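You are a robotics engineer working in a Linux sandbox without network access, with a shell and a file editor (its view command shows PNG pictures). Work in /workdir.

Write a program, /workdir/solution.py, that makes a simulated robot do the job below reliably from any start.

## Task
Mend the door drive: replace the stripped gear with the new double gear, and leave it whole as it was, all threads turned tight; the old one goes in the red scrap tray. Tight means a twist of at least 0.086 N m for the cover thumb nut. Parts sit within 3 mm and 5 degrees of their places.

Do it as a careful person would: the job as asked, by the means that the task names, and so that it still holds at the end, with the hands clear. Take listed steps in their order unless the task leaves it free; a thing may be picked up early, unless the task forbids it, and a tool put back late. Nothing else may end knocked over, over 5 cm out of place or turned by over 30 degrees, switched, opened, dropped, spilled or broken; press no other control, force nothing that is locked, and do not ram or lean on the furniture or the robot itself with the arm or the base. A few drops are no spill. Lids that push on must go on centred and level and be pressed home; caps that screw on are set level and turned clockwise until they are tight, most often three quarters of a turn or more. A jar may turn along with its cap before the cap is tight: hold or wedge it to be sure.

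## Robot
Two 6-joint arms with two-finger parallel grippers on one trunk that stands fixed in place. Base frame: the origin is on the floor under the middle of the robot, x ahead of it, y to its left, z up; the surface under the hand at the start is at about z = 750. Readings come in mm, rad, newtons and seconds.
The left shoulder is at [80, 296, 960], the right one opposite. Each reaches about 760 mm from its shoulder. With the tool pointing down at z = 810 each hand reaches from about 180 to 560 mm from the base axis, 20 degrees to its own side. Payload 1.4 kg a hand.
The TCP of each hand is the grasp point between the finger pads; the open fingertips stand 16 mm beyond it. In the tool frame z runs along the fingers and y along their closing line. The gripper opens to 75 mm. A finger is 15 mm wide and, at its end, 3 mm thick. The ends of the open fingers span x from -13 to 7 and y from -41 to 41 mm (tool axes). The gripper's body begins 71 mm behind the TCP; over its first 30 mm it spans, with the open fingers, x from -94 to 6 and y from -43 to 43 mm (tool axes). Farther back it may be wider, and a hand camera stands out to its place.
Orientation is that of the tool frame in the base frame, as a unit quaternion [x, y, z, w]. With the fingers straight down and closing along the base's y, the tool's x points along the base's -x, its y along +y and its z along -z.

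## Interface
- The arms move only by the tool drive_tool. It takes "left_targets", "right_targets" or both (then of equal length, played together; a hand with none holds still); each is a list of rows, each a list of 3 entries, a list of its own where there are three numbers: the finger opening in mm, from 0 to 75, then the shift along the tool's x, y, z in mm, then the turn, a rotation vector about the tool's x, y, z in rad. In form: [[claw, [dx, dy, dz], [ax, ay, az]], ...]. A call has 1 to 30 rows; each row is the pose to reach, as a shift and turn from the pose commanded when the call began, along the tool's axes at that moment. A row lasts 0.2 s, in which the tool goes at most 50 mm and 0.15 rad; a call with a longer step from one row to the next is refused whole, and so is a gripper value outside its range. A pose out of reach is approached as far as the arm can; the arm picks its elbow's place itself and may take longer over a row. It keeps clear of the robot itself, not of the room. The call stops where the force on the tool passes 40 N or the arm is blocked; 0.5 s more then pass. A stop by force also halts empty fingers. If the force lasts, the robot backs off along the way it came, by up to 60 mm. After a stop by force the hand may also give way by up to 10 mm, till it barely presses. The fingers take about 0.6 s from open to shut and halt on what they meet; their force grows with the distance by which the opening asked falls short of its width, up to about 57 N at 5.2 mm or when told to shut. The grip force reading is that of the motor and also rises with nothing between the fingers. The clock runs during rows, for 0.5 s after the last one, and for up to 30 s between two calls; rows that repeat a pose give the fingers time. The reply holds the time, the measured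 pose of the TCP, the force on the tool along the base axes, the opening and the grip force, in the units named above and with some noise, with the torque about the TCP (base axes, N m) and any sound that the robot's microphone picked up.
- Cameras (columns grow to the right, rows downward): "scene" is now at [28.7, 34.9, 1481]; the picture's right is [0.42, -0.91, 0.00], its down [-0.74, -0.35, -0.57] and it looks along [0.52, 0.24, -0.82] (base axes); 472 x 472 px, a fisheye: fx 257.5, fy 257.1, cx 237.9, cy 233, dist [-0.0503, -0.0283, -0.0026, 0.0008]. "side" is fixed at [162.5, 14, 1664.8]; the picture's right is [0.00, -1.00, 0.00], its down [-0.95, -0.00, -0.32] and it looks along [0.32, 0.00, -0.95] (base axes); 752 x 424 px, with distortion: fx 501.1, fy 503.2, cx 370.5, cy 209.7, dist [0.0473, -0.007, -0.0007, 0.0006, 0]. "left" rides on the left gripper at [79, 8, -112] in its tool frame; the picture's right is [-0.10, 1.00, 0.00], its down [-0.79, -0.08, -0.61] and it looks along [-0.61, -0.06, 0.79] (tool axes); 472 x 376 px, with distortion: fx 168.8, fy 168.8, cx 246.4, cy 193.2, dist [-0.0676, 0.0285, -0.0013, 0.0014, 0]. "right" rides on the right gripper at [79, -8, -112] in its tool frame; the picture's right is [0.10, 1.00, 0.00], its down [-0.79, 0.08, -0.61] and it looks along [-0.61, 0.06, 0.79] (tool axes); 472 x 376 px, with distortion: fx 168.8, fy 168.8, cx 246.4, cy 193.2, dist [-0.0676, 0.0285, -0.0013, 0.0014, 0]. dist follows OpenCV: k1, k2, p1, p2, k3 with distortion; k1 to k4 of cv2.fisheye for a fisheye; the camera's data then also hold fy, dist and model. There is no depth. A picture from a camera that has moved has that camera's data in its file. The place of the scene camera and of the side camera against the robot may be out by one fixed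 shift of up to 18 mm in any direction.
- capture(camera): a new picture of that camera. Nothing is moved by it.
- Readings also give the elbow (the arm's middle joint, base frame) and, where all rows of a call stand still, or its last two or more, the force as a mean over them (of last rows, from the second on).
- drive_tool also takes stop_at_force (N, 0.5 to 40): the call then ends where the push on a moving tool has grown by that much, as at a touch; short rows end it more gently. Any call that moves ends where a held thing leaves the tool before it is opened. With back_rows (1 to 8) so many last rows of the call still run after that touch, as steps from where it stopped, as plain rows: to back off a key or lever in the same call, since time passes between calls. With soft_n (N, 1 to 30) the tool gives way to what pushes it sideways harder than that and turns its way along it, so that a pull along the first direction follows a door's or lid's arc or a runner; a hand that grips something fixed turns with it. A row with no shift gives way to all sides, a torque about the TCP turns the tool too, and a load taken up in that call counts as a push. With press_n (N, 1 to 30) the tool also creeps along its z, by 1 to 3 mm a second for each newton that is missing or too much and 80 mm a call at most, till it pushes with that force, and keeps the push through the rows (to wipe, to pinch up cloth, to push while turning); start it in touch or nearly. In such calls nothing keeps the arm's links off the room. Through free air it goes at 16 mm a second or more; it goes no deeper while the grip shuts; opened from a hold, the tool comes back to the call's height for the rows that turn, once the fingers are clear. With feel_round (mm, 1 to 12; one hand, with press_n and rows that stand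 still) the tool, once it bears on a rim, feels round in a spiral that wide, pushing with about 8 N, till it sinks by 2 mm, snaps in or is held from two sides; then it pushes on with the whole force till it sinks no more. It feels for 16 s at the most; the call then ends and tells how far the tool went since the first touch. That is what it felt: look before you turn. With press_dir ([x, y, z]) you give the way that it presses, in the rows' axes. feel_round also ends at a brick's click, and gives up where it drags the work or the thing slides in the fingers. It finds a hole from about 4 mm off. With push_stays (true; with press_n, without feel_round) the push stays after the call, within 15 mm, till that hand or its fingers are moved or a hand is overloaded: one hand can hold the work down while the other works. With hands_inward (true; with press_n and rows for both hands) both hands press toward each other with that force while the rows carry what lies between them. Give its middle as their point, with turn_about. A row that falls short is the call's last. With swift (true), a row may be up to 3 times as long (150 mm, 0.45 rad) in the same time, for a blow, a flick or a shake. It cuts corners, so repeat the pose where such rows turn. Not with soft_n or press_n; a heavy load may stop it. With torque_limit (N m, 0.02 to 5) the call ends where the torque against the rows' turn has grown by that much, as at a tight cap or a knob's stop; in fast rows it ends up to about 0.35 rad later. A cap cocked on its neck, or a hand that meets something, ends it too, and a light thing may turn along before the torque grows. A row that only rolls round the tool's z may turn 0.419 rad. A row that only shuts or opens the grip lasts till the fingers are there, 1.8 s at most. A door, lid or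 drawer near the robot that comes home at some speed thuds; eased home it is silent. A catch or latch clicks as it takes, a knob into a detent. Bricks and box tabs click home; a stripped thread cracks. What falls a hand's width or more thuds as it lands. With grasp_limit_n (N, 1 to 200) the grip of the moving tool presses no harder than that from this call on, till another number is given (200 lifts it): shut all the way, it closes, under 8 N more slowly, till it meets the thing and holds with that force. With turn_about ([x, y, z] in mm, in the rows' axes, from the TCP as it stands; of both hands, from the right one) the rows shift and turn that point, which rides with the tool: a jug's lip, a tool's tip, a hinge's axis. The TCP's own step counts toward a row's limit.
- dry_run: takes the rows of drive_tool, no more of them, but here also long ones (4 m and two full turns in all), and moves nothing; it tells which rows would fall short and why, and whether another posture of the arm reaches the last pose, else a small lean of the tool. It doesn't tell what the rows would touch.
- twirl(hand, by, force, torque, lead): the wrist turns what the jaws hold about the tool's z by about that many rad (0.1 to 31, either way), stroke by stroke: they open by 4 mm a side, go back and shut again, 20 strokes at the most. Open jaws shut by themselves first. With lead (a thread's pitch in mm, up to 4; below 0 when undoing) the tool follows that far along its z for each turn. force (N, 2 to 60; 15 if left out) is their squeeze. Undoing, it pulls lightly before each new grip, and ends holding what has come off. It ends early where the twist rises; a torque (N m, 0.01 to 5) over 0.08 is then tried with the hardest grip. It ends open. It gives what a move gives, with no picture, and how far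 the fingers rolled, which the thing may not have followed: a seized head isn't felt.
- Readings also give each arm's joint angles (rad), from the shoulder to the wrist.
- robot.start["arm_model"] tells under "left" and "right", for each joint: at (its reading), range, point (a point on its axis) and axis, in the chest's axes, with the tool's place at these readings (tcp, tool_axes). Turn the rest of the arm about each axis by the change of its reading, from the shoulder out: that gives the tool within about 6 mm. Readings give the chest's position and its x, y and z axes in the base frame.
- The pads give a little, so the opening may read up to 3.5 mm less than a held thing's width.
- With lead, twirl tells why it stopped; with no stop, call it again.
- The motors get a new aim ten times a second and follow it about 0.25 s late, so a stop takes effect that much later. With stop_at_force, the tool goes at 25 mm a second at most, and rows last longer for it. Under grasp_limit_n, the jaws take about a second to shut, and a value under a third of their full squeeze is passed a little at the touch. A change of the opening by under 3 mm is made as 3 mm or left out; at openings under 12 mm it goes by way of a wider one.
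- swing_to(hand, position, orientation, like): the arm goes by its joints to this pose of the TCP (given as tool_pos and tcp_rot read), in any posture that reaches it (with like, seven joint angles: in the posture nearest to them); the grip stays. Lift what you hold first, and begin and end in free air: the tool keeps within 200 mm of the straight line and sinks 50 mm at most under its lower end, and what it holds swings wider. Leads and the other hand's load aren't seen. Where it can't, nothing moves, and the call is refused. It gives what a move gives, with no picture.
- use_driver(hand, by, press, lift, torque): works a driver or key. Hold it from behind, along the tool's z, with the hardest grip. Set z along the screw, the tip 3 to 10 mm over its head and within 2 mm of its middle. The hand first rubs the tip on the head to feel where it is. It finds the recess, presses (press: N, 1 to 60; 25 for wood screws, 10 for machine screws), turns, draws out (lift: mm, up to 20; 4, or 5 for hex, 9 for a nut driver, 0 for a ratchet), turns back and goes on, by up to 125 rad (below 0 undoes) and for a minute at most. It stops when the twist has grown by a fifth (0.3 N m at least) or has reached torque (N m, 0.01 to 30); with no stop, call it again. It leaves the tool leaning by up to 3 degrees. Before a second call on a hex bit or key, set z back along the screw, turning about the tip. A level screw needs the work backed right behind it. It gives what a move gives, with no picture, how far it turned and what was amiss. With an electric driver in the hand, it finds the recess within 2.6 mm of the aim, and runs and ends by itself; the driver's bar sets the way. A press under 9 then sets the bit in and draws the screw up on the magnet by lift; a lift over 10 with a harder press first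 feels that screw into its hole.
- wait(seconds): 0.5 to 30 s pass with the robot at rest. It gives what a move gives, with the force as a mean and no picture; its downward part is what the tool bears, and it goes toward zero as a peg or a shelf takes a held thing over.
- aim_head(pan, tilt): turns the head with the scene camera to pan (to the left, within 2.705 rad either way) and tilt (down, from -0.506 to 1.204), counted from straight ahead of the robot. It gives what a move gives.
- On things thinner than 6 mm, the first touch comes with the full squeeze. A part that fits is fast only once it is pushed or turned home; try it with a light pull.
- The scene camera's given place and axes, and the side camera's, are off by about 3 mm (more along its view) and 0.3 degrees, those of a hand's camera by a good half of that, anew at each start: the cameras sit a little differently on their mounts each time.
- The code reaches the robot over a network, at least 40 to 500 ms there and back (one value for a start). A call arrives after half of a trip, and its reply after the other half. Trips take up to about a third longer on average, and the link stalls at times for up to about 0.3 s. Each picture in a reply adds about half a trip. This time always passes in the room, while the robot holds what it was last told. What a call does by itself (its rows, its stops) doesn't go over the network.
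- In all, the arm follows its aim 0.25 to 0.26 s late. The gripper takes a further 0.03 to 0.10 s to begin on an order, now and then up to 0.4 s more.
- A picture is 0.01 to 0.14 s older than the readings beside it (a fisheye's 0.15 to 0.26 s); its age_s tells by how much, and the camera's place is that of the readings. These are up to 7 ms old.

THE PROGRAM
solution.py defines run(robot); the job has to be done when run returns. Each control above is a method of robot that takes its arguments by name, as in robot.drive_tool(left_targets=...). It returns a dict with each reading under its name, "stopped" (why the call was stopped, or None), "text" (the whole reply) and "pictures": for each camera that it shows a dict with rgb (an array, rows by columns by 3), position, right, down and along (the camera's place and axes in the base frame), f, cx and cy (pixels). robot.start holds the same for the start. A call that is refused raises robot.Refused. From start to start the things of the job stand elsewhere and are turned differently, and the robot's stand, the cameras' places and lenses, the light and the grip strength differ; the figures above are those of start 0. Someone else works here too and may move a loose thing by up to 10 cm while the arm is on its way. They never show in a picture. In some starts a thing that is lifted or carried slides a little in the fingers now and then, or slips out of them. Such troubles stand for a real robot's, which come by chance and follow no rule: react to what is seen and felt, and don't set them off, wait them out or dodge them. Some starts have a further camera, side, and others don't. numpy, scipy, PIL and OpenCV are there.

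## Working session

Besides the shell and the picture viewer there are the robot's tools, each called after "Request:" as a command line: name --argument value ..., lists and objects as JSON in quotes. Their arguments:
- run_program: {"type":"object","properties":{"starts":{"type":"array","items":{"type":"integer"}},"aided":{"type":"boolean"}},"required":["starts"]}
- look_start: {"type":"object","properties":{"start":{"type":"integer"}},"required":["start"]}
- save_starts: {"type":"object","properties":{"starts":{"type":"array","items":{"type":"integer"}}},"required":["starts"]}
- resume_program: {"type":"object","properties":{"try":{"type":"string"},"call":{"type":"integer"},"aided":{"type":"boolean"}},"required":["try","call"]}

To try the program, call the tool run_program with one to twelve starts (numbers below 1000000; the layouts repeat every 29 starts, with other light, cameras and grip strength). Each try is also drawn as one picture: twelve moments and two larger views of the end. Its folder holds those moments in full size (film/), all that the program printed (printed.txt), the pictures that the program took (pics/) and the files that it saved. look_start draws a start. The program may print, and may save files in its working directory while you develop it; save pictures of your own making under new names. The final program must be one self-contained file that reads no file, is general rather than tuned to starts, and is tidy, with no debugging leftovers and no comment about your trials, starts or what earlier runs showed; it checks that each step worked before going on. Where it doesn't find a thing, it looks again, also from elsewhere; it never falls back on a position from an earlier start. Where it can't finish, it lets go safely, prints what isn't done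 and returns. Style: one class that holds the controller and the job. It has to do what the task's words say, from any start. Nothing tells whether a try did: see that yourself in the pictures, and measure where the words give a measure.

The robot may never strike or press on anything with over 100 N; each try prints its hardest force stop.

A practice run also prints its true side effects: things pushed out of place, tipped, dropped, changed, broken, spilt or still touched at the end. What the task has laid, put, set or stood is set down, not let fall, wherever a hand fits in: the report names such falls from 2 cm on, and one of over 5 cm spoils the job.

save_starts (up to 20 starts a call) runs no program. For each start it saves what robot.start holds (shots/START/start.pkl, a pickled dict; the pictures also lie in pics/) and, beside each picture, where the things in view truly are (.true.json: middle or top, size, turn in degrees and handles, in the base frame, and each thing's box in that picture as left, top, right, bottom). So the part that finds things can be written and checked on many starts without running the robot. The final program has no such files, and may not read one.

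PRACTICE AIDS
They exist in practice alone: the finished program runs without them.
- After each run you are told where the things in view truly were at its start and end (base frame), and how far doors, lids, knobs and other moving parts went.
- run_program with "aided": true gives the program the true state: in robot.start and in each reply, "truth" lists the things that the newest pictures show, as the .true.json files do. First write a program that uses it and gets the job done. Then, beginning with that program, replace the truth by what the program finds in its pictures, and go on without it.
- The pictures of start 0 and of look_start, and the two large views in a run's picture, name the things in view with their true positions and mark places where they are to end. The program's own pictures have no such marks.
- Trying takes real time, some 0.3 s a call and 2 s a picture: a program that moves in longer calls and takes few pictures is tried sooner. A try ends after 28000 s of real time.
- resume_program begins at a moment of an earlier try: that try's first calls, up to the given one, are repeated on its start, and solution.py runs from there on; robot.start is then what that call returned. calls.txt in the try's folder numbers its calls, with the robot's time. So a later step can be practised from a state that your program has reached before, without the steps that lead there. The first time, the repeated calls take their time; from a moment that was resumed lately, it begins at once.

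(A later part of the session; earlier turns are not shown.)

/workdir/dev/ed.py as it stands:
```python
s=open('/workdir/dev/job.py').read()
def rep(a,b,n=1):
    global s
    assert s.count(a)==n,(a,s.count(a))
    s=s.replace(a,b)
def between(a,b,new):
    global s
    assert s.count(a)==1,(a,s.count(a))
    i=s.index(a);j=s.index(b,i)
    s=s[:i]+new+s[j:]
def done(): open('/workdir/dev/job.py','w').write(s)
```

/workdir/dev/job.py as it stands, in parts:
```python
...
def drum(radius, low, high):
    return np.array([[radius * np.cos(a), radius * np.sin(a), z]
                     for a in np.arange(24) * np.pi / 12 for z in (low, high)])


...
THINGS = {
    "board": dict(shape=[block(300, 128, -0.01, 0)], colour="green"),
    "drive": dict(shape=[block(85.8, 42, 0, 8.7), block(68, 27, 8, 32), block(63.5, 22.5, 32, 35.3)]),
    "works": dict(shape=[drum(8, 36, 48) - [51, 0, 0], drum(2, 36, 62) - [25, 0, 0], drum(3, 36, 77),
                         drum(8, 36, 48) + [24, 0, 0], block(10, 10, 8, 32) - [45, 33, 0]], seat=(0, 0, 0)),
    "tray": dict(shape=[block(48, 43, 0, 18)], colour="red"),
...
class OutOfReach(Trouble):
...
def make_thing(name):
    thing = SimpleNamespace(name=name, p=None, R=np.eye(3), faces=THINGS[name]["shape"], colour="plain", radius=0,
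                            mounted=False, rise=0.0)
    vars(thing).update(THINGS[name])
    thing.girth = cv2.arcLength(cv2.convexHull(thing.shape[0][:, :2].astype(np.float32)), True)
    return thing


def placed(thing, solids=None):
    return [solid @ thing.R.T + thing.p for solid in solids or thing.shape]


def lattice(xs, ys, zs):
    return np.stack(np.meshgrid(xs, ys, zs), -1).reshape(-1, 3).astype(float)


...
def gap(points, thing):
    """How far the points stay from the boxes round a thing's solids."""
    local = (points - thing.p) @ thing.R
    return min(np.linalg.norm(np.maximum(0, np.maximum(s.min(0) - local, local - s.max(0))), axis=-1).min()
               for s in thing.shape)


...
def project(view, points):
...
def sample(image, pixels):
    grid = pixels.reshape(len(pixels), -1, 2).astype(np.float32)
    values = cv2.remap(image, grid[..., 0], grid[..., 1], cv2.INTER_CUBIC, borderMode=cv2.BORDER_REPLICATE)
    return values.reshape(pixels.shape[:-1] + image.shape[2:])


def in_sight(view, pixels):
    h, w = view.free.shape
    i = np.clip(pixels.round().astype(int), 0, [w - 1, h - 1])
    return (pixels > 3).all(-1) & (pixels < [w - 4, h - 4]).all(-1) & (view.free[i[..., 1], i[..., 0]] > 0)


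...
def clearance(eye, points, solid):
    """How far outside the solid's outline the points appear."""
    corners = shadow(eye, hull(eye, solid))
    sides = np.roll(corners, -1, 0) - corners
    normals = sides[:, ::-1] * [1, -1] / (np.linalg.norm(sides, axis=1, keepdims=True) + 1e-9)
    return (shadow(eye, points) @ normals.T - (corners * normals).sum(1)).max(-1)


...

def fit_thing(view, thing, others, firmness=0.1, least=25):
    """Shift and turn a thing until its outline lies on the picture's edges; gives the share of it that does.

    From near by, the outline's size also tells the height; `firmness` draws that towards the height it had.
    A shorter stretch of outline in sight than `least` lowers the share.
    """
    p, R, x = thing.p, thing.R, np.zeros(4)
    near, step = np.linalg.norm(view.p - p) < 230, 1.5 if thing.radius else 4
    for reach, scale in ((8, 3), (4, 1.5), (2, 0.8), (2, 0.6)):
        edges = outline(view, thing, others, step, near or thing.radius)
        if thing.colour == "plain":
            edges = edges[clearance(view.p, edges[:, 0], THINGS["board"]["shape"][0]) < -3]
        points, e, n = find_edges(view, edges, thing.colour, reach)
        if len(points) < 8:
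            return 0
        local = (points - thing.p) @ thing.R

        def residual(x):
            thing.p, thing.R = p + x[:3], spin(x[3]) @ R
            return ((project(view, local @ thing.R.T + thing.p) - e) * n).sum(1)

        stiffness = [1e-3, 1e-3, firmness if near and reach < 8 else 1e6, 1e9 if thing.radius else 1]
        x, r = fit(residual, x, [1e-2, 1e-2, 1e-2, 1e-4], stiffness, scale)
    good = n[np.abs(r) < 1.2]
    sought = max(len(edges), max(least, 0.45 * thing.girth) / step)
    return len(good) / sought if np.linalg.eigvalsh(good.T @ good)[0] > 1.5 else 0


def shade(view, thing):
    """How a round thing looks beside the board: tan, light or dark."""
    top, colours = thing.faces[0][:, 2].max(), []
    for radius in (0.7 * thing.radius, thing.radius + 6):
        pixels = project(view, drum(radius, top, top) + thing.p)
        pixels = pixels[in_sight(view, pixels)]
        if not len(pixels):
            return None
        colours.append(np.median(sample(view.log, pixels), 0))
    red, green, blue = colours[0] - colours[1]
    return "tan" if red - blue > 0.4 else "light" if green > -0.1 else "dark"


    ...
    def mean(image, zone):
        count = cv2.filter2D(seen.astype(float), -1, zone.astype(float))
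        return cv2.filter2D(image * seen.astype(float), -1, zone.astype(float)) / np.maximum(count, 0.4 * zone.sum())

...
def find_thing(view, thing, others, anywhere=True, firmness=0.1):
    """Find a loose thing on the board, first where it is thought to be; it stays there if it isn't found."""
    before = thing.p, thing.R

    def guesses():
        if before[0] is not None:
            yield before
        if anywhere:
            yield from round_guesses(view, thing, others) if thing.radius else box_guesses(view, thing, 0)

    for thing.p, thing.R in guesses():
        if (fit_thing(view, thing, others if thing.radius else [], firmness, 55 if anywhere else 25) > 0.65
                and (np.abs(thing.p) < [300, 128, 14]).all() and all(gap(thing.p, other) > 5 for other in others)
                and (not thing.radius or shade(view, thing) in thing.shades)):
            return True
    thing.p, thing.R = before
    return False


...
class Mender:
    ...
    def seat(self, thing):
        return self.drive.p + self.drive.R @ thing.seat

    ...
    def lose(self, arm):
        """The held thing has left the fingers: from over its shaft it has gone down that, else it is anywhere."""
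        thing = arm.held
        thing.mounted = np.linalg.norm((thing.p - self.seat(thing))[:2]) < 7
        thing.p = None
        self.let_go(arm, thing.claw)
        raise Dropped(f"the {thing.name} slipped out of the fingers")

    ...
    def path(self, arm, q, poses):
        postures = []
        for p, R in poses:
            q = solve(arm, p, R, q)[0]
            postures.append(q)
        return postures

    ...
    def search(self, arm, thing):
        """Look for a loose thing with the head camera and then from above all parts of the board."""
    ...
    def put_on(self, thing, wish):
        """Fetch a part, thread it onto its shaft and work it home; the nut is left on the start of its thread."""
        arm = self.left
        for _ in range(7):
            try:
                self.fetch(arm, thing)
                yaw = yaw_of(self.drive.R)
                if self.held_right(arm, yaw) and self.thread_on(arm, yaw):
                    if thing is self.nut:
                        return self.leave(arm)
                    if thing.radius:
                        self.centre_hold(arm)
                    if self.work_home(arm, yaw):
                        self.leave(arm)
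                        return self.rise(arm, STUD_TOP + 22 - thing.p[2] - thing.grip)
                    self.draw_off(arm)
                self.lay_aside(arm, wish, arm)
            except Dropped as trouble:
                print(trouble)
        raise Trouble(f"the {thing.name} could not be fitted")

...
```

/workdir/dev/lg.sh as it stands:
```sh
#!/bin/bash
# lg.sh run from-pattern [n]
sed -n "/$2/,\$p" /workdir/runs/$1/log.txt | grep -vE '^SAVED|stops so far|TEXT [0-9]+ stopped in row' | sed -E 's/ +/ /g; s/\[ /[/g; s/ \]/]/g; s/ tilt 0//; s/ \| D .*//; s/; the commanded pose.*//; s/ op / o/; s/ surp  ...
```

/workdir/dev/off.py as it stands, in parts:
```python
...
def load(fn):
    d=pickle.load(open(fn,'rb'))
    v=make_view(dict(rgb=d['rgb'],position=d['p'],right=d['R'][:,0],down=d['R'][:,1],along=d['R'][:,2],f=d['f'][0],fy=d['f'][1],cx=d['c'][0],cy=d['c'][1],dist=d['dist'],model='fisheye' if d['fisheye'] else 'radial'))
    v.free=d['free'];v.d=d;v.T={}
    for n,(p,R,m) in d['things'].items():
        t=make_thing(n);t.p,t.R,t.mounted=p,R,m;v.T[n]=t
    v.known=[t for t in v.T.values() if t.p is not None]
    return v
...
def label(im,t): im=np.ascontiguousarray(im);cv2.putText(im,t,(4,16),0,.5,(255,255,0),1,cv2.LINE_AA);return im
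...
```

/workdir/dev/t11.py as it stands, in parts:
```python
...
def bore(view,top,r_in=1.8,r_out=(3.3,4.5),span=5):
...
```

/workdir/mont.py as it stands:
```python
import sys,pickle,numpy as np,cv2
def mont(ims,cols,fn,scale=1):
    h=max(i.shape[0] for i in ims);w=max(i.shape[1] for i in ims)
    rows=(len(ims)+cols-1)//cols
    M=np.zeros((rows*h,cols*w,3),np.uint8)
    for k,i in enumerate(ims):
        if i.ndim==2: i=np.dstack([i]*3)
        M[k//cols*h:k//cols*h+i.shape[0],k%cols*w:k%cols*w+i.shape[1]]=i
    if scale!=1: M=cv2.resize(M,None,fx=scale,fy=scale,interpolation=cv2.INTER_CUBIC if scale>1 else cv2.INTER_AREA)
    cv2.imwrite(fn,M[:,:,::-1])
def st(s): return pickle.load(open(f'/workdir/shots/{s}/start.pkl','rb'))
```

View /workdir/v/a.png

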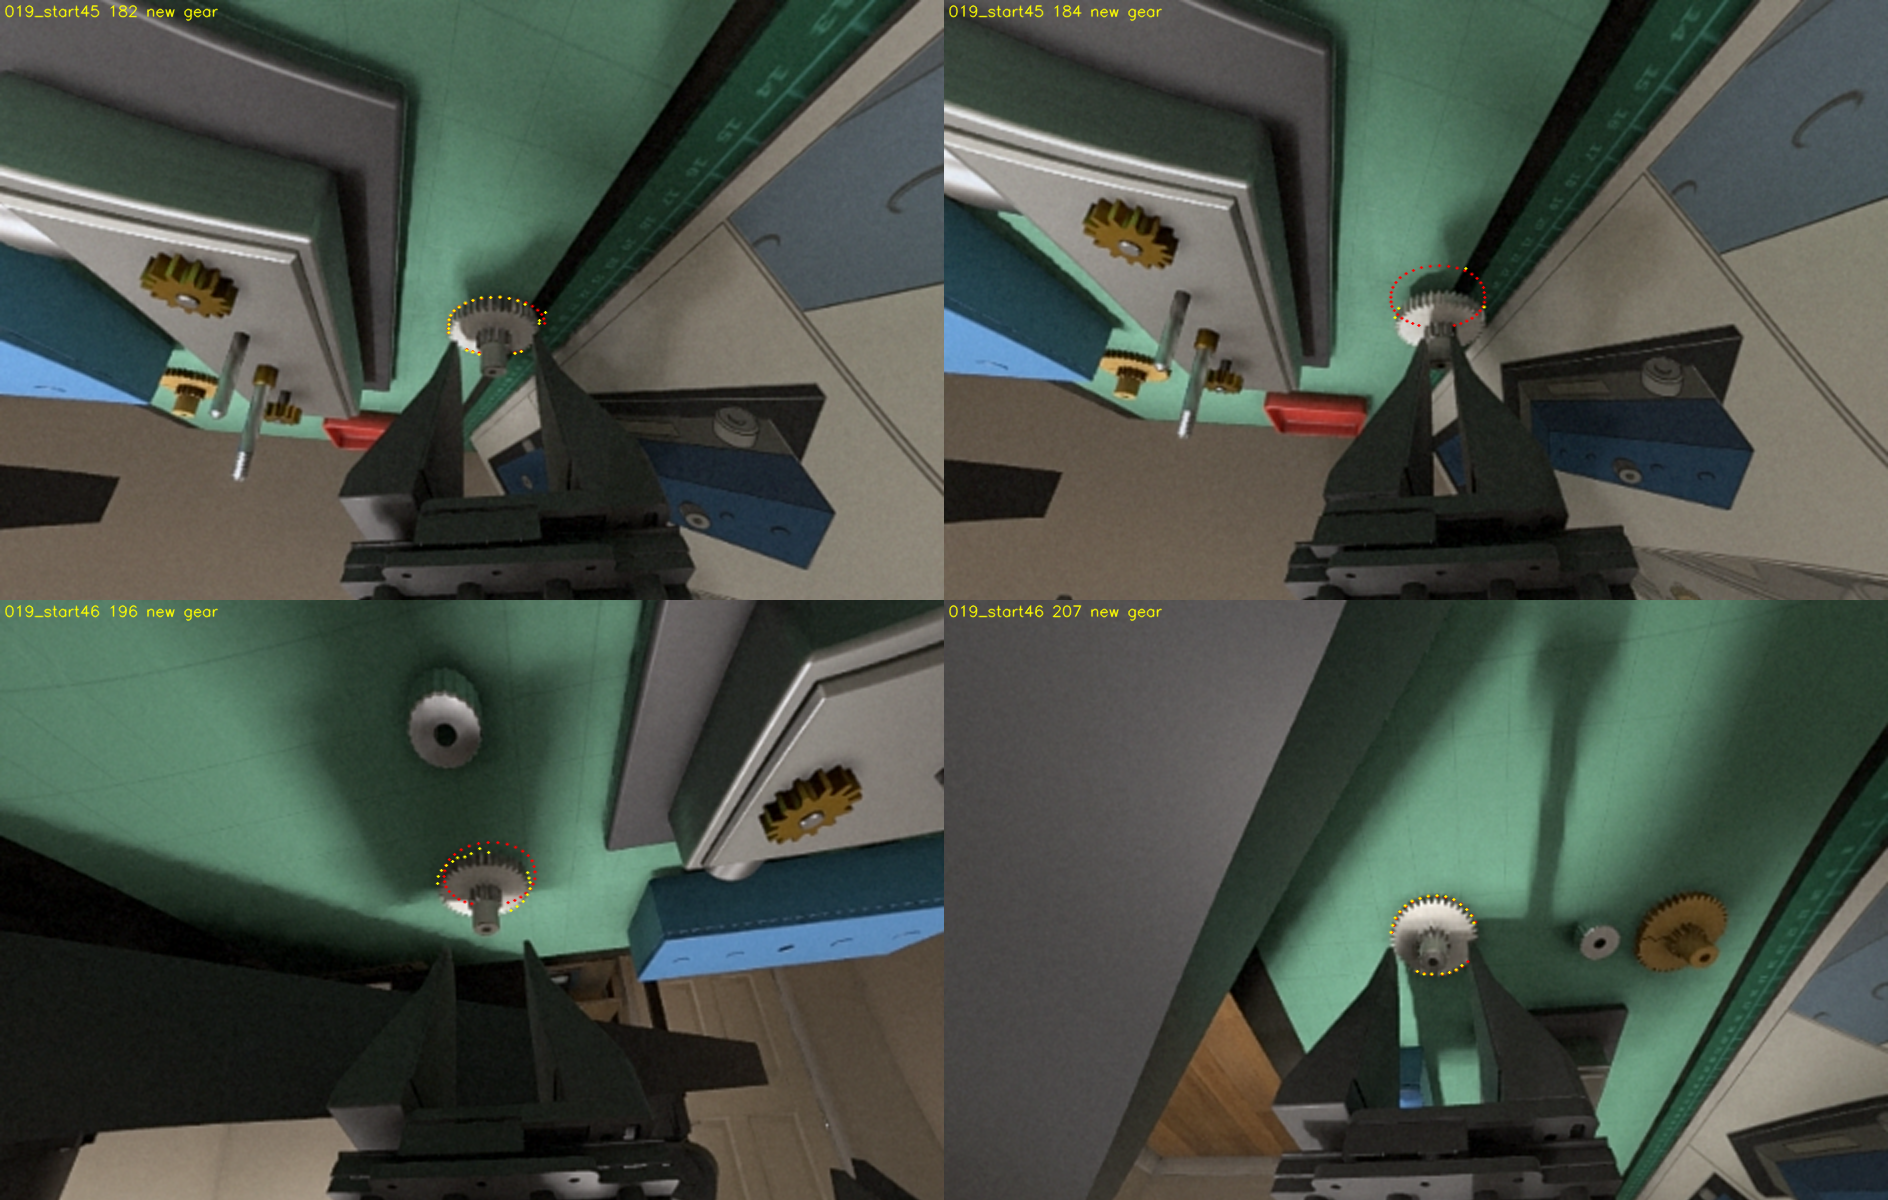

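```bash
cd /workdir/dev && cat > t23.py <<'E'
from off import *
import sys,os
ims=[]
for run in sorted(glob.glob('/workdir/runs/019_*')+glob.glob('/workdir/runs/017_*')+glob.glob('/workdir/runs/014_start22')):
    got=[]
    for fn in sorted(glob.glob(run+'/views/*_close_in.pkl')+glob.glob(run+'/views/*_grasp.pkl')+glob.glob(run+'/views/*_thread_on.pkl')+glob.glob(run+'/views/*_lay_aside.pkl')):
        d=pickle.load(open(fn,'rb'))
        p,R,m=d['things']['cover']
        if m or p is None or d.get('arm')!='left': continue
        eye,ax=d['eye'];Rt=d['R']@ax.T;tcp=d['p']-Rt@eye
        if np.linalg.norm((tcp-p)[:2])>25: continue
        got.append(fn)
    row=[]
    for fn in got[1:9]:
        v=load(fn);t=v.T['cover']
        pts=lattice(np.arange(-20,20,.25),np.arange(-10,10,.25),[34])@t.R.T+t.p
        im=sample(v.rgb,project(v,pts).reshape(80,160,2)).clip(0,255)
        im=(255*(im/255)**.7).astype(np.uint8);im[38:42,79:81]=[255,0,0]
        im=cv2.resize(im,None,fx=1.4,fy=1.0)
        row.append(label(im,run[-2:]+' '+os.path.basename(fn)[1:9]))
    if row:
        while len(row)<8: row.append(row[0]*0)
        ims.append(np.hstack(row))
cv2.imwrite('/workdir/v/a.png',np.vstack(ims)[...,::-1])
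E
python t23.py
cat > t24.py <<'E'
from off import *
import sys,os
res={}
for fn in sorted(glob.glob('/workdir/runs/019_*/views/*.pkl')+glob.glob('/workdir/runs/017_*/views/*.pkl')):
    if not any(k in fn for k in('close_in','head','overlook','lay_aside')): continue
    v=load(fn);d=v.d
    if 'head' in fn and not d['things']['drive'][0] is not None: continue
    for n in ('new gear','old gear','output gear'):
        t=v.T[n]
        if t.p is None or t.mounted or d.get('held')==n or abs(t.p[2])>8: continue
        if fit_thing(v,t,[o for o in v.known if o is not t and o.name!='board'],0.1,55)<.65: continue
        top=5;c=[]
        for radius in (0.7*t.radius,t.radius+6):
            px=project(v,drum(radius,top,top)+t.p);px=px[in_sight(v,px)]
            c.append(sample(v.log,px) if len(px) else np.zeros((1,3)))
        m=np.median(c[0],0)-np.median(c[1],0)
        res.setdefault(n,[]).append([m[0]-m[2],m[1],np.percentile(c[0][:,1],85)-np.median(c[1][:,1]),np.percentile(c[0][:,1],85)-np.percentile(c[1][:,1],85),np.percentile(c[0][:,1],85)-np.percentile(c[1][:,1],30)])
for n,r in res.items():
    print(n,len(r));print(np.percentile(r,[0,1,5,50,95,99,100],axis=0).T)
E
python t24.py
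```

```text
new gear 264
[[ 0.06  0.07  0.15  0.25  0.32  0.35  0.37]
 [-0.34 -0.18  0.08  0.39  0.61  0.69  0.71]
 [ 0.11  0.12  0.21  0.46  0.83  0.98  1.16]
 [-0.5  -0.38 -0.19  0.33  0.48  0.65  0.69]
 [ 0.12  0.13  0.26  0.54  1.33  1.78  2.  ]]
output gear 163
[[-0.05  0.1   0.12  0.26  0.35  0.42  0.49]
 [-1.78 -1.74 -1.56 -1.11 -0.45 -0.28 -0.27]
 [-1.54 -1.47 -1.32 -0.89 -0.31 -0.15 -0.01]
 [-2.07 -2.05 -1.81 -1.12 -0.41 -0.27 -0.17]
 [-1.3  -1.28 -1.25 -0.78 -0.15 -0.05  0.01]]
old gear 253
[[-0.6  -0.57 -0.32  0.96  1.16  1.19  1.2 ]
 [-0.63 -0.58 -0.47 -0.11 -0.04  0.01  0.08]
 [-0.52 -0.41 -0.23 -0.05  0.1   0.23  0.45]
 [-1.07 -1.01 -0.67 -0.12 -0.07 -0.05 -0.04]
 [-0.25 -0.2  -0.12  0.02  0.48  0.7   0.92]]
```

View /workdir/v/a.png

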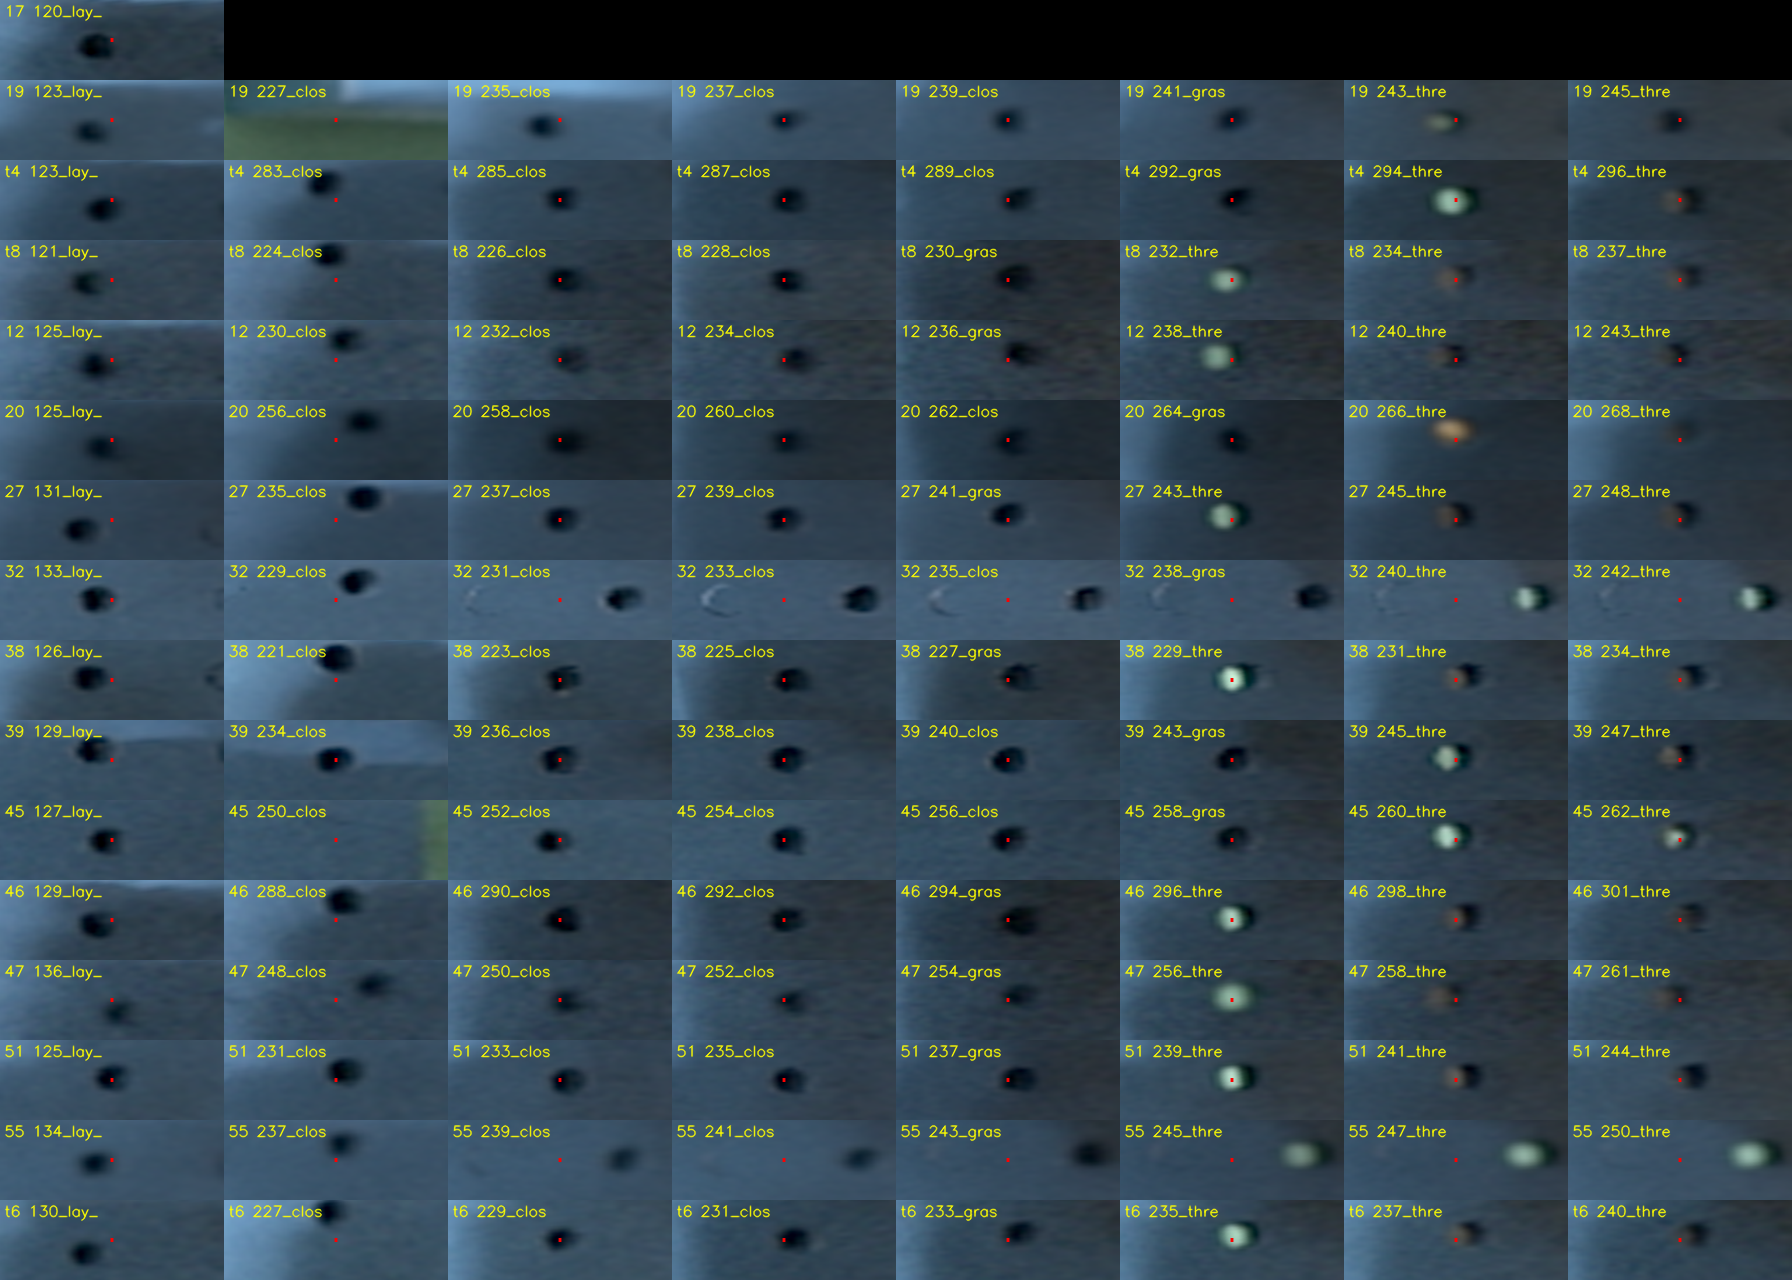

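```bash
cd /workdir/dev && cat > p1.py <<'E'
from ed import *
rep('''        if thing.colour == "plain":
            edges = edges[clearance(view.p, edges[:, 0], THINGS["board"]["shape"][0]) < -3]
''','''        if thing.radius:
            edges = edges[clearance(view.p, edges[:, 0], THINGS["board"]["shape"][0]) < -3]
        else:
            edges = edges[clearance(view.p, edges[:, 0], placed(thing)[0]) > -1.5]
''')
rep('''    good = n[np.abs(r) < 1.2]
    sought =''','''    if near and thing.name == "cover":
        centre_on_bore(view, thing)
    good = n[np.abs(r) < 1.2]
    sought =''')
rep('''def fit_thing(view, thing, others, firmness=0.1, least=25):''','''def centre_on_bore(view, cover):
    """Shift the cover along its length onto the dark spot of its bore."""
    xs = np.arange(-16, 16.1, 0.25)
    centres = lattice(xs, [0], [cover.shape[0][:, 2].max()]) @ cover.R.T + cover.p
    inner, outer = (sample(view.log[..., 2], project(view, centres[:, None] + drum(radius, 0, 0))).mean(1)
                    for radius in (1.5, 5))
    weights = np.maximum(outer - inner - 0.6 * (outer - inner).max(), 0)
    if (outer - inner).max() > 0.15:
        cover.p = cover.p + cover.R[:, 0] * (weights @ xs / weights.sum())


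def fit_thing(view, thing, others, firmness=0.1, least=25):''')
rep('''np.percentile''','''np.percentile''',0)
rep('''        colours.append(np.median(sample(view.log, pixels), 0))
    red, green, blue = colours[0] - colours[1]
    return "tan" if red - blue > 0.4 else "light" if green > -0.1 else "dark"''','''        colours.append(sample(view.log, pixels))
    board = np.median(colours[1], 0)
    red, _, blue = np.median(colours[0], 0) - board
    return "tan" if red - blue > 0.55 else "light" if np.percentile(colours[0][:, 1], 85) > board[1] else "dark"''')
rep('''    for thing.p, thing.R in guesses():
        if (fit_thing(view, thing, others if thing.radius else [], firmness, 55 if anywhere else 25) > 0.65
                and (np.abs(thing.p) < [300, 128, 14]).all() and all(gap(thing.p, other) > 5 for other in others)
                and (not thing.radius or shade(view, thing) in thing.shades)):
            return True''','''    def looks_right():
        in_place = before[0] is not None and np.linalg.norm((thing.p - before[0])[:2]) < 10
        return in_place or not thing.radius or shade(view, thing) in thing.shades

    for thing.p, thing.R in guesses():
        if (fit_thing(view, thing, others if thing.radius else [], firmness, 55 if anywhere else 25) > 0.65
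                and (np.abs(thing.p) < [300, 128, 14]).all() and all(gap(thing.p, other) > 5 for other in others)
                and looks_right()):
            return True''')
rep('''thing.mounted = np.linalg.norm((thing.p - self.seat(thing))[:2]) < 7''','''thing.mounted = bool(np.linalg.norm((thing.p - self.seat(thing))[:2]) < 7)''')
done()
E
python p1.py
cat > t21.py <<'E'
from off import *
import sys,os,job
rng=np.random.default_rng(0)
res={}
for fn in sorted(glob.glob('/workdir/runs/019_*/views/*.pkl')+glob.glob('/workdir/runs/01[78]_*/views/*.pkl')):
    tag=fn.split('_',2)[2][:-4] if False else os.path.basename(fn)[5:-4]
    if tag not in('close_in','grasp','lay_aside','overlook'): continue
    d=pickle.load(open(fn,'rb'))
    p,R,m=d['things']['cover']
    if m or p is None or d.get('arm')!='left' or d.get('held') and tag!='grasp': continue
    eye,ax=d['eye'];Rt=d['R']@ax.T;tcp=d['p']-Rt@eye
    if np.linalg.norm((tcp-p)[:2])>25: continue
    v=load(fn);tp,ty,_=d['truth']['cover'];out=[]
    for k in range(3):
        t=make_thing('cover');t.p,t.R=(p if k==0 else out[0][1]+[(-6,6)[k-1],2,0]),R
        s=fit_thing(v,t,[],0.1,55);out.append((s,t.p))
    key=fn.split('/')[-3][9:]
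    if len(res.setdefault(key,[]))<7: res[key].append('%s %.2f/%.2f %s d%.1f'%(tag[0],out[0][0],min(o[0] for o in out),np.round(out[0][1]-tp,1),np.ptp([o[1][0] for o in out])))
for k,r in res.items(): print(k,' | '.join(r))
E
python t21.py | sed -E 's/ +/ /g; s/\[ /[/g; s/ \]/]/g'
```

```text
17 l 1.00/0.99 [1.1 -2.2 -3.8] d0.0
19 l 1.00/1.00 [5.2 -2.8 -5.4] d0.1 | c 0.00/0.00 [-63.9 26.1 -5.3] d12.0 | o 0.90/0.74 [5.2 -3.4 0.8] d7.8 | c 0.97/0.97 [6.9 -2.1 -6.5] d0.1 | c 0.99/0.99 [7. -3.7 -7.] d0.0 | c 0.97/0.97 [6.5 -4.7 -6.9] d0.0 | g 0.98/0.98 [6.9 -4.9 -7.1] d0.0
4 l 0.98/0.98 [3. -0.7 -2.5] d0.1 | c 0.99/0.99 [2. -0.9 -2.8] d0.0 | c 0.99/0.99 [1.4 -3.1 -2.9] d0.0 | c 0.79/0.79 [1.4 -3.7 -2.5] d0.0 | c 0.83/0.83 [1.5 -3.4 -1.6] d0.0 | g 0.97/0.97 [1.8 -1.9 -1.7] d0.0
8 l 0.99/0.99 [5. -2.4 -4.9] d0.1 | c 0.99/0.99 [5.4 -2.9 -5.5] d0.0 | c 0.98/0.98 [4.7 -3.8 -5.5] d0.0 | c 0.80/0.80 [5. -3.2 -5.4] d0.0 | g 0.73/0.73 [5.4 -2. -5.3] d0.0
12 l 1.00/0.98 [4.4 -1.6 -3.2] d0.1 | c 1.00/0.98 [4.1 -1.5 -3.2] d0.0 | c 0.94/0.94 [3.8 -4.1 -3.5] d0.0 | c 0.79/0.77 [3.7 -4.7 -2.8] d0.1 | g 0.72/0.71 [4.2 -3.9 -3.1] d0.0
20 l 1.00/0.99 [6.6 -1.2 -2.9] d0.3 | c 0.99/0.99 [6.9 -1.7 -4.2] d0.0 | c 0.85/0.85 [5.7 -2.5 -2.5] d0.0 | c 0.74/0.73 [5.4 -2.4 -2.7] d0.2 | c 0.81/0.81 [5.1 -0.5 -2.] d0.0 | g 0.81/0.81 [5.5 -0.2 -2.6] d0.0
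27 l 1.00/1.00 [10.5 -2.6 -5.] d0.1 | c 1.00/1.00 [10.9 -0.9 -2.8] d0.0 | c 0.96/0.96 [10.3 -3. -2.8] d0.0 | c 0.84/0.84 [10.2 -3.8 -2.9] d0.0 | g 0.75/0.75 [10.6 -4. -3.3] d0.1
32 l 1.00/0.99 [1.9 -1.4 -3.4] d0.1 | c 1.00/1.00 [1.4 -0.6 -2.1] d0.0 | c 1.00/1.00 [-0.4 0.1 -2.5] d0.0 | c 1.00/1.00 [-0.2 -0.2 -2.5] d0.0 | c 0.97/0.97 [-0.1 0.3 -1.8] d0.0 | g 0.89/0.89 [-0.1 -0.4 -1.5] d0.0 | l 1.00/0.99 [2.6 -2.1 -3.6] d0.1
38 l 0.99/0.99 [3.4 -1.3 -3.] d0.0 | c 0.98/0.98 [3.8 -1.4 -3.2] d0.0 | c 0.98/0.98 [3.2 -2.9 -2.9] d0.0 | c 0.84/0.84 [3.4 -3.4 -2.9] d0.0 | g 0.71/0.71 [2.8 -3.8 -2.7] d0.0
39 l 1.00/1.00 [0.2 -0.1 0.6] d0.0 | c 1.00/1.00 [-1.1 0.1 0.4] d0.0 | c 1.00/1.00 [2.1 0.2 -0.8] d0.0 | c 0.93/0.93 [3.7 1.5 -1.1] d0.0 | c 0.91/0.91 [2.4 3.1 -0.7] d0.0 | g 0.97/0.97 [2.5 2.1 -0.6] d0.2
45 l 1.00/0.99 [0.2 -1.8 -3.8] d0.1 | c 0.00/0.00 [55.5 -2.3 -4.2] d0.5 | c 0.99/0.99 [-0.4 -2.3 -3.9] d0.0 | c 0.99/0.99 [-0.6 -3.3 -4.2] d0.0 | c 0.98/0.98 [-0.7 -3.2 -4.1] d0.0 | g 0.91/0.91 [-0.7 -3. -4.] d0.0
46 l 1.00/1.00 [3.1 -2. -3.6] d0.1 | c 0.99/0.99 [2.6 -0.9 -2.2] d0.0 | c 0.98/0.98 [2.8 -2.2 -2.8] d0.0 | c 0.79/0.79 [2.9 -2.6 -2.3] d0.0 | g 0.80/0.80 [3.4 -3.1 -2.4] d0.0
47 l 0.97/0.97 [12. 1.4 1.1] d0.1 | c 0.99/0.99 [11.3 -0.7 -3.3] d0.1 | c 0.93/0.93 [11.4 -2.4 -2.4] d0.0 | c 0.75/0.75 [10.4 -2.5 -1.4] d0.1 | g 0.84/0.76 [11. -1.9 -1.7] d0.2
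51 l 0.99/0.99 [2. 0.1 0.1] d0.1 | c 1.00/1.00 [2.9 -0.5 -1.9] d0.0 | c 0.98/0.97 [3. -0.6 -1.] d0.0 | c 0.99/0.99 [3.3 -0.4 -1.1] d0.0 | g 0.97/0.97 [4.1 0.1 -1.1] d0.0
55 l 0.99/0.99 [0.4 -0.5 -2.5] d0.0 | c 0.98/0.98 [0.5 -1.1 -3.6] d0.0 | c 1.00/1.00 [0.6 -2.1 -2.9] d0.0 | c 0.96/0.96 [0.9 -2.4 -2.9] d0.2 | g 1.00/1.00 [2.5 -2.5 -3.] d0.0 | l 0.96/0.96 [1.2 -2.3 -4.4] d0.2 | c 1.00/1.00 [1.2 -1.9 -4.2] d0.0
6 l 0.99/0.99 [0.7 -2.7 -4.] d0.1 | c 0.99/0.99 [1.5 -2.8 -4.9] d0.0 | c 0.92/0.92 [0.3 -4.1 -4.4] d0.0 | c 0.82/0.82 [0.6 -4.4 -4.3] d0.0 | g 0.63/0.63 [1.6 -4. -4.3] d0.0
```

```bash
cd /workdir/runs && for f in $(grep -l 'left the tool\|slipped' 0*/log.txt 0*/printed.txt 2>/dev/null | cut -d/ -f1 | sort -u); do echo "## $f"; grep -vE 'stops so far|TEXT [0-9]+ stopped' $f/log.txt | grep -B2 -A3 -m1 'left the tool' | sed -E 's/ +/ /g; s/\[ /[/g; s/ \| D .*//; s/surp.*op//' | cut -c1-150; done; ls 019_start46 | head -30; sed -n '325,331p' 019_start46/calls.txt | cut -c1-300
```

```text
## 017_start19
 spot True cover est [11. -88.6 -5.6] -0.5 true [7. -83. 0.] 0 tilt 0 358 close_in G [10.4 -87.3 11.1] op 74.9
 spot True cover est [10.4 -88.7 -5.2] 0.3 true [7. -84. 0.] 0 tilt 0 360 grasp G [10.9 -89. 9.3] op 54.0
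 STOP 361 stopped in row 6 (left hand): the held thing left the tool; the commanded pose is now the measured one
Traceback (most recent call last):
 File "/workdir/dev/rec.py", line 81, in g
 try: f()
## 017_start8
261 487s thread_on G [-7.7 28.5 86. ] h 0.00  16.6 | nut est [-3.4 28.4 76.2] 0.2 true [-4.9 30.4 76.5] -109 tilt 3
264 490s thread_on G [-5.7 27.4 81.4] h 0.00  16.6 | nut est [-1.4 27.3 71.5] 0.1 true [-2.8 29.7 71.5] -109 tilt 0
 STOP 265 stopped in row 10 (left hand): the held thing left the tool; the commanded pose is now the measured one
Traceback (most recent call last):
 File "/workdir/dev/rec.py", line 81, in g
 try: f()
## 019_start46
 spot True nut est [-136.3 43.1 1.1] 0.1 true [-137.2 42.4 -0.5] -106 tilt 0 326 close_in G [-136.3 44.1 12.9] op 39.7
 spot True nut est [-134.3 43.2 1.6] -76.7 true [-135.8 42.4 0.5] -106 tilt 0 328 grasp G [-134.7 44.5 14.3] op 16.6
 STOP 329 stopped in row 13 (left hand): the held thing left the tool; the commanded pose is now the measured one
 spot True nut est [-112.3 46.7 -0. ] -47.3 true [-111. 47.4 -0.5] -92 tilt 0 
335 528s overlook G [-113.4 41.8 99.1] h 0.00  38.0 | nut est [-112.3 46.7 -0. ] -47.3 true [-111. 47.4 -0.5] -92 tilt 0
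 spot True nut est [-110.3 46.2 0.1] -47.3 true [-111. 47.4 -0.5] -92 tilt 0 
## 019_start55
 spot True cover est [-7.4 -82.3 -4.6] 0.5 true [4. -77. 0.] 1 tilt 0 753 close_in G [-4.9 -82.5 14. ] op 74.6
 spot False cover est [-7.4 -83.3 -4.6] 0.9 true [4. -79. 0.] 2 tilt 0 755 grasp G [-5.7 -83.3 11.5] op 53.9
 STOP 756 stopped in row 5 (left hand): the held thing left the tool; the commanded pose is now the measured one
Traceback (most recent call last):
 File "/workdir/dev/rec.py", line 85, in g
 try: f()
calls.txt
film
film.png
log.txt
moves.pkl
pics
printed.txt
solution.py
state_0.pkl
state_1.pkl
state_2.pkl
state_3.pkl
state_4.pkl
state_5.pkl
state_6.pkl
state_7.pkl
state_8.pkl
views
325 506.8 s drive_tool
326 506.8 s capture
327 508.8 s drive_tool
328 508.9 s capture
329 512.2 s drive_tool
330 513.5 s drive_tool
331 520.5 s drive_tool
```

```bash
cd /workdir/dev && cat > t25.py <<'E'
import glob,pickle,numpy as np,os
np.set_printoptions(precision=0,suppress=True)
for run in sorted(glob.glob('/workdir/runs/01[4789]_*')+glob.glob('/workdir/runs/02*')):
    last={};lastheld=None
    for fn in sorted(glob.glob(run+'/views/*.pkl')):
        try: d=pickle.load(open(fn,'rb'))
        except Exception: continue
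        for n,(p,y,t) in d['truth'].items():
            if np.isnan(p).any(): continue
            if d.get('held')==n or (d['things'].get(n) and d['things'][n][2]) or abs(p[2])>2 : last.pop(n,None);continue
            if n in last and np.linalg.norm(p-last[n])>20: print(run[14:],os.path.basename(fn)[:-4],n,last[n],'->',p,t)
            last[n]=p
E
python t25.py
```

```text
014_start0 0171_close_in output gear [-210.   18.    0.] -> [-274.   40.    0.] 0
017_start19 0227_close_in cover [  4. -73.   0.] -> [ 68. -96.   0.] 0
019_start45 0250_close_in cover [ 10. -76.   0.] -> [-44. -78.   0.] 0
019_start46 0333_head nut [-136.   42.    0.] -> [-111.   47.   -0.] 0
```

```bash
cd /workdir/runs && python - <<'E'
import re,glob,numpy as np
for d in sorted(glob.glob('019_*')):
    t=open(d+'/log.txt').read()
    if '== screw the nut' not in t: continue
    t=t.split('== screw the nut')[1]
    ev=[]
    for l in t.split('\n'):
        m=re.search(r's grasp G.* true \[(.*?)\] (\S+) tilt',l)
        if m: ev.append(['g',float(m[2]),None,None])
        m=re.search(r'turn (\S+)>(\S+) got (\S+)',l)
        if m and ev:
            if ev[-1][2] is None: ev[-1][2]=float(m[1])
            ev[-1][3]=float(m[3])
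    fin=re.findall(r'^ +nut \[.*?\] (\S+) ',t,re.M)
    ys=[e[1] for e in ev]+[float(fin[-1]) if fin else np.nan]
    print(d[9:],' '.join('%.0f'%((ys[i+1]-ys[i]-np.degrees(e[3]-e[2])+180)%360-180) for i,e in enumerate(ev) if e[2] is not None))
E
```

```text
12 1 -0 -1 5 -2 7 -3 3 -0 1 1
20 3 -2 8 -3 5 -2 3 6 -2 1 3 0 1 -4 -4 -0 nan
27 2 -5 6 9 3 -3 9 0 -7 -1 -3 7 1
38 2 1 2 1 1 2 -0 7 -2 8 2
39 5 2 -1 5 -2 7 -1 7 -2 5 -1
45 -4 1 2 2 2 1 4 -0 5 -2 -1 19
46 
47 -1 8 -1 8 1 6 1 5 -3 -0 -4 1 -2 -4 11 -0
51 3 -1 2 1 1 4 -0 5 -0 0 2 -2 -0
6 1 1 0 4 -2 -3 3 4 1 3 2 -0 -0 -1 9 17 -1
```

```bash
cd /workdir/dev && ./lg.sh 019_start6 '== screw the nut' 900 150 | grep -E ' turn |tighten|STOP|grasp' | tail -42 | sed -E 's/ s\[.*\| nut \[[^]]*\] [-0-9.]+//; s/stopped in //; s/\(left hand.*//; s/np.float64//' | cut -c1-110; python - <<'E'
import pickle,numpy as np,glob
for d in sorted(glob.glob('/workdir/runs/019_*')):
    M=pickle.load(open(d+'/moves.pkl','rb'))
    f=[(m[10],m[11]) for m in M if m[3]=='turn_nut']
    a=np.array(f);print(d[-2:],np.percentile(a[:,0],[5,30,60,95,100]).round(0),end=' | ')
E
```

```text
 tighten ((0.06968268322214444),) -0.05355807021285666
456 778s grasp G [-4.1 28.6 79.3] h 2.24 true [-6.4 29. 67.5] -35
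 STOP 457 row 13 
 turn 2.24>-1.25 got 0.65 tw -0.045 lag [0. 0. 0. 0. 0. 0.] o17.0 rise 0.4 turns 0.96
 turn 0.65>0.57 got 0.59 tw 0.023 lag [-3.4 14.4 -3.7 -8.9 -0.8 -24.1] o17.0 rise 0.4 turns 0.95
 turn 0.59>0.51 got 0.52 tw 0.025 lag [-2.4 5.7 12.6 -6.7 -1. -21.5] o17.0 rise 0.4 turns 0.94
 turn 0.52>0.44 got 0.45 tw 0.010 lag [-1.8 15.4 13. -8.2 2.2 -15.9] o17.0 rise 0.4 turns 0.93
 turn 0.45>0.37 got 0.38 tw 0.068 lag [2.8 15.8 11.9 -8.9 1.1 -20.9] o17.0 rise 0.4 turns 0.92
 tighten ((0.06968268322214444),) -0.03177618509656525
478 812s grasp G [-6. 30.8 79.4] h 2.26 true [-5.7 29.7 67.5] -142
 STOP 479 row 11 
 turn 2.26>-1.25 got 1.16 tw -0.084 lag [0. 0. 0. 0. 0. 0.] o17.0 rise 0.3 turns 0.74
 turn 1.16>1.08 got 1.09 tw 0.009 lag [-1.9 11.3 -0.5 2.6 0. -21.7] o17.0 rise 0.2 turns 0.73
 turn 1.09>1.01 got 1.02 tw 0.051 lag [0. 9.4 4. -2.8 -0.8 -16.5] o17.0 rise 0.2 turns 0.72
 turn 1.02>0.94 got 0.94 tw 0.007 lag [-1.7 8.9 14.4 -4.6 1.7 -12.2] o17.0 rise 0.2 turns 0.71
 turn 0.94>0.86 got 0.87 tw 0.020 lag [1.4 8.4 11.8 -3.6 -0.5 -16.4] o17.0 rise 0.2 turns 0.69
 tighten ((0.06968268322214444),) -0.058510205284914754
504 847s grasp G [-6.4 31.2 79.3] h 2.25 true [-5.7 29.7 67.5] 138
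 turn 2.25>-1.25 got -1.25 tw 0.016 lag [2.1 19.5 -3.5 -1.7 9.4 -12.4] o16.8 rise 0.0 turns 0.14
510 867s grasp G [-5. 29.6 79.3] h 2.25 true [-5.7 29.7 67.5] -64
 STOP 511 row 11 
 turn 2.25>-1.25 got 1.07 tw -0.057 lag [0. 0. 0. 0. 0. 0.] o16.8 rise 0.0 turns -0.05
 turn 1.07>0.99 got 1.00 tw 0.062 lag [-1.6 8.1 4.5 -3.2 2.5 -19.5] o16.5 rise 0.0 turns -0.06
 turn 1.00>0.92 got 0.93 tw 0.040 lag [2. 8.2 10.4 -3.7 0.8 -23.8] o16.5 rise 0.0 turns -0.07
 turn 0.92>0.84 got 0.86 tw 0.049 lag [-2.4 10.2 10.6 -5.5 0.8 -22.1] o16.5 rise 0.0 turns -0.08
 turn 0.86>0.78 got 0.79 tw 0.071 lag [1.7 11.2 12. -7.6 -0.1 -25.6] o16.5 rise 0.0 turns -0.09
 tighten ((0.06266102330886877),) -0.0537923936346628
536 902s grasp G [-5.1 29.5 79.2] h 2.25 true [-5.7 29.7 66.5] -139
 STOP 537 row 8 
 turn 2.25>-1.25 got 1.39 tw -0.032 lag [0. 0. 0. 0. 0. 0.] o16.5 rise 0.0 turns -0.23
 turn 1.39>1.31 got 1.34 tw 0.204 lag [4.6 -3.3 14.9 -8.8 2.4 -35.8] o16.2 rise 0.0 turns -0.24
 turn 1.33>1.25 got 1.28 tw 0.158 lag [2.6 -1.2 13.4 -6.4 0.9 -28.] o16.2 rise 0.0 turns -0.25
 turn 1.27>1.19 got 1.21 tw 0.151 lag [4.4 0.2 14.1 -6.7 1.4 -26.] o16.2 rise 0.0 turns -0.26
 turn 1.21>1.13 got 1.15 tw 0.130 lag [2.6 -8.5 4.2 2.3 -0.7 -29.6] o16.2 rise 0.0 turns -0.27
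 tighten ((0.06266102330886877),) 0.06209999079081355
562 935s grasp G [-4.6 29. 79.2] h 2.25 true [-5.7 29.7 66.5] 175
 STOP 563 row 2 
 turn 2.25>-1.25 got 2.19 tw -0.071 lag [0. 0. 0. 0. 0. 0.] o16.8 rise 0.0 turns -0.27
 turn 2.19>2.11 got 2.14 tw 0.209 lag [-2.3 -13.6 14.7 -15.3 5.3 -28.3] o16.8 rise 0.0 turns -0.28
 turn 2.13>2.05 got 2.08 tw 0.185 lag [3.3 -16.2 18.7 -18.4 5.9 -33.8] o16.8 rise 0.0 turns -0.29
 tighten ((0.06266102330886877),) 0.10545514146717364
 spot True old [-130.2 -60.3 -0.7] 103.5 true [-128.7 -59.4 -0.5] 2 589 grasp G [-131.8 -59.8 20.1] o11.5
12 [29. 30. 31. 52. 52.] | 20 [27. 29. 58. 58. 58.] | 27 [26. 28. 57. 57. 58.] | 32 [29. 30. 30. 31. 31.] | 38 [26. 26. 30. 51. 54.] | 39 [27. 28. 28. 59. 60.] | 45 [26. 26. 31. 54. 54.] | 46 [27. 28. 29. 29. 29.] | 47 [26. 32. 53. 53. 54.] | 51 [27. 28. 58. 58. 59.] | 55 [29. 30. 30. 31. 31.] | t6 [27. 29. 50. 50. 51.] | 
```

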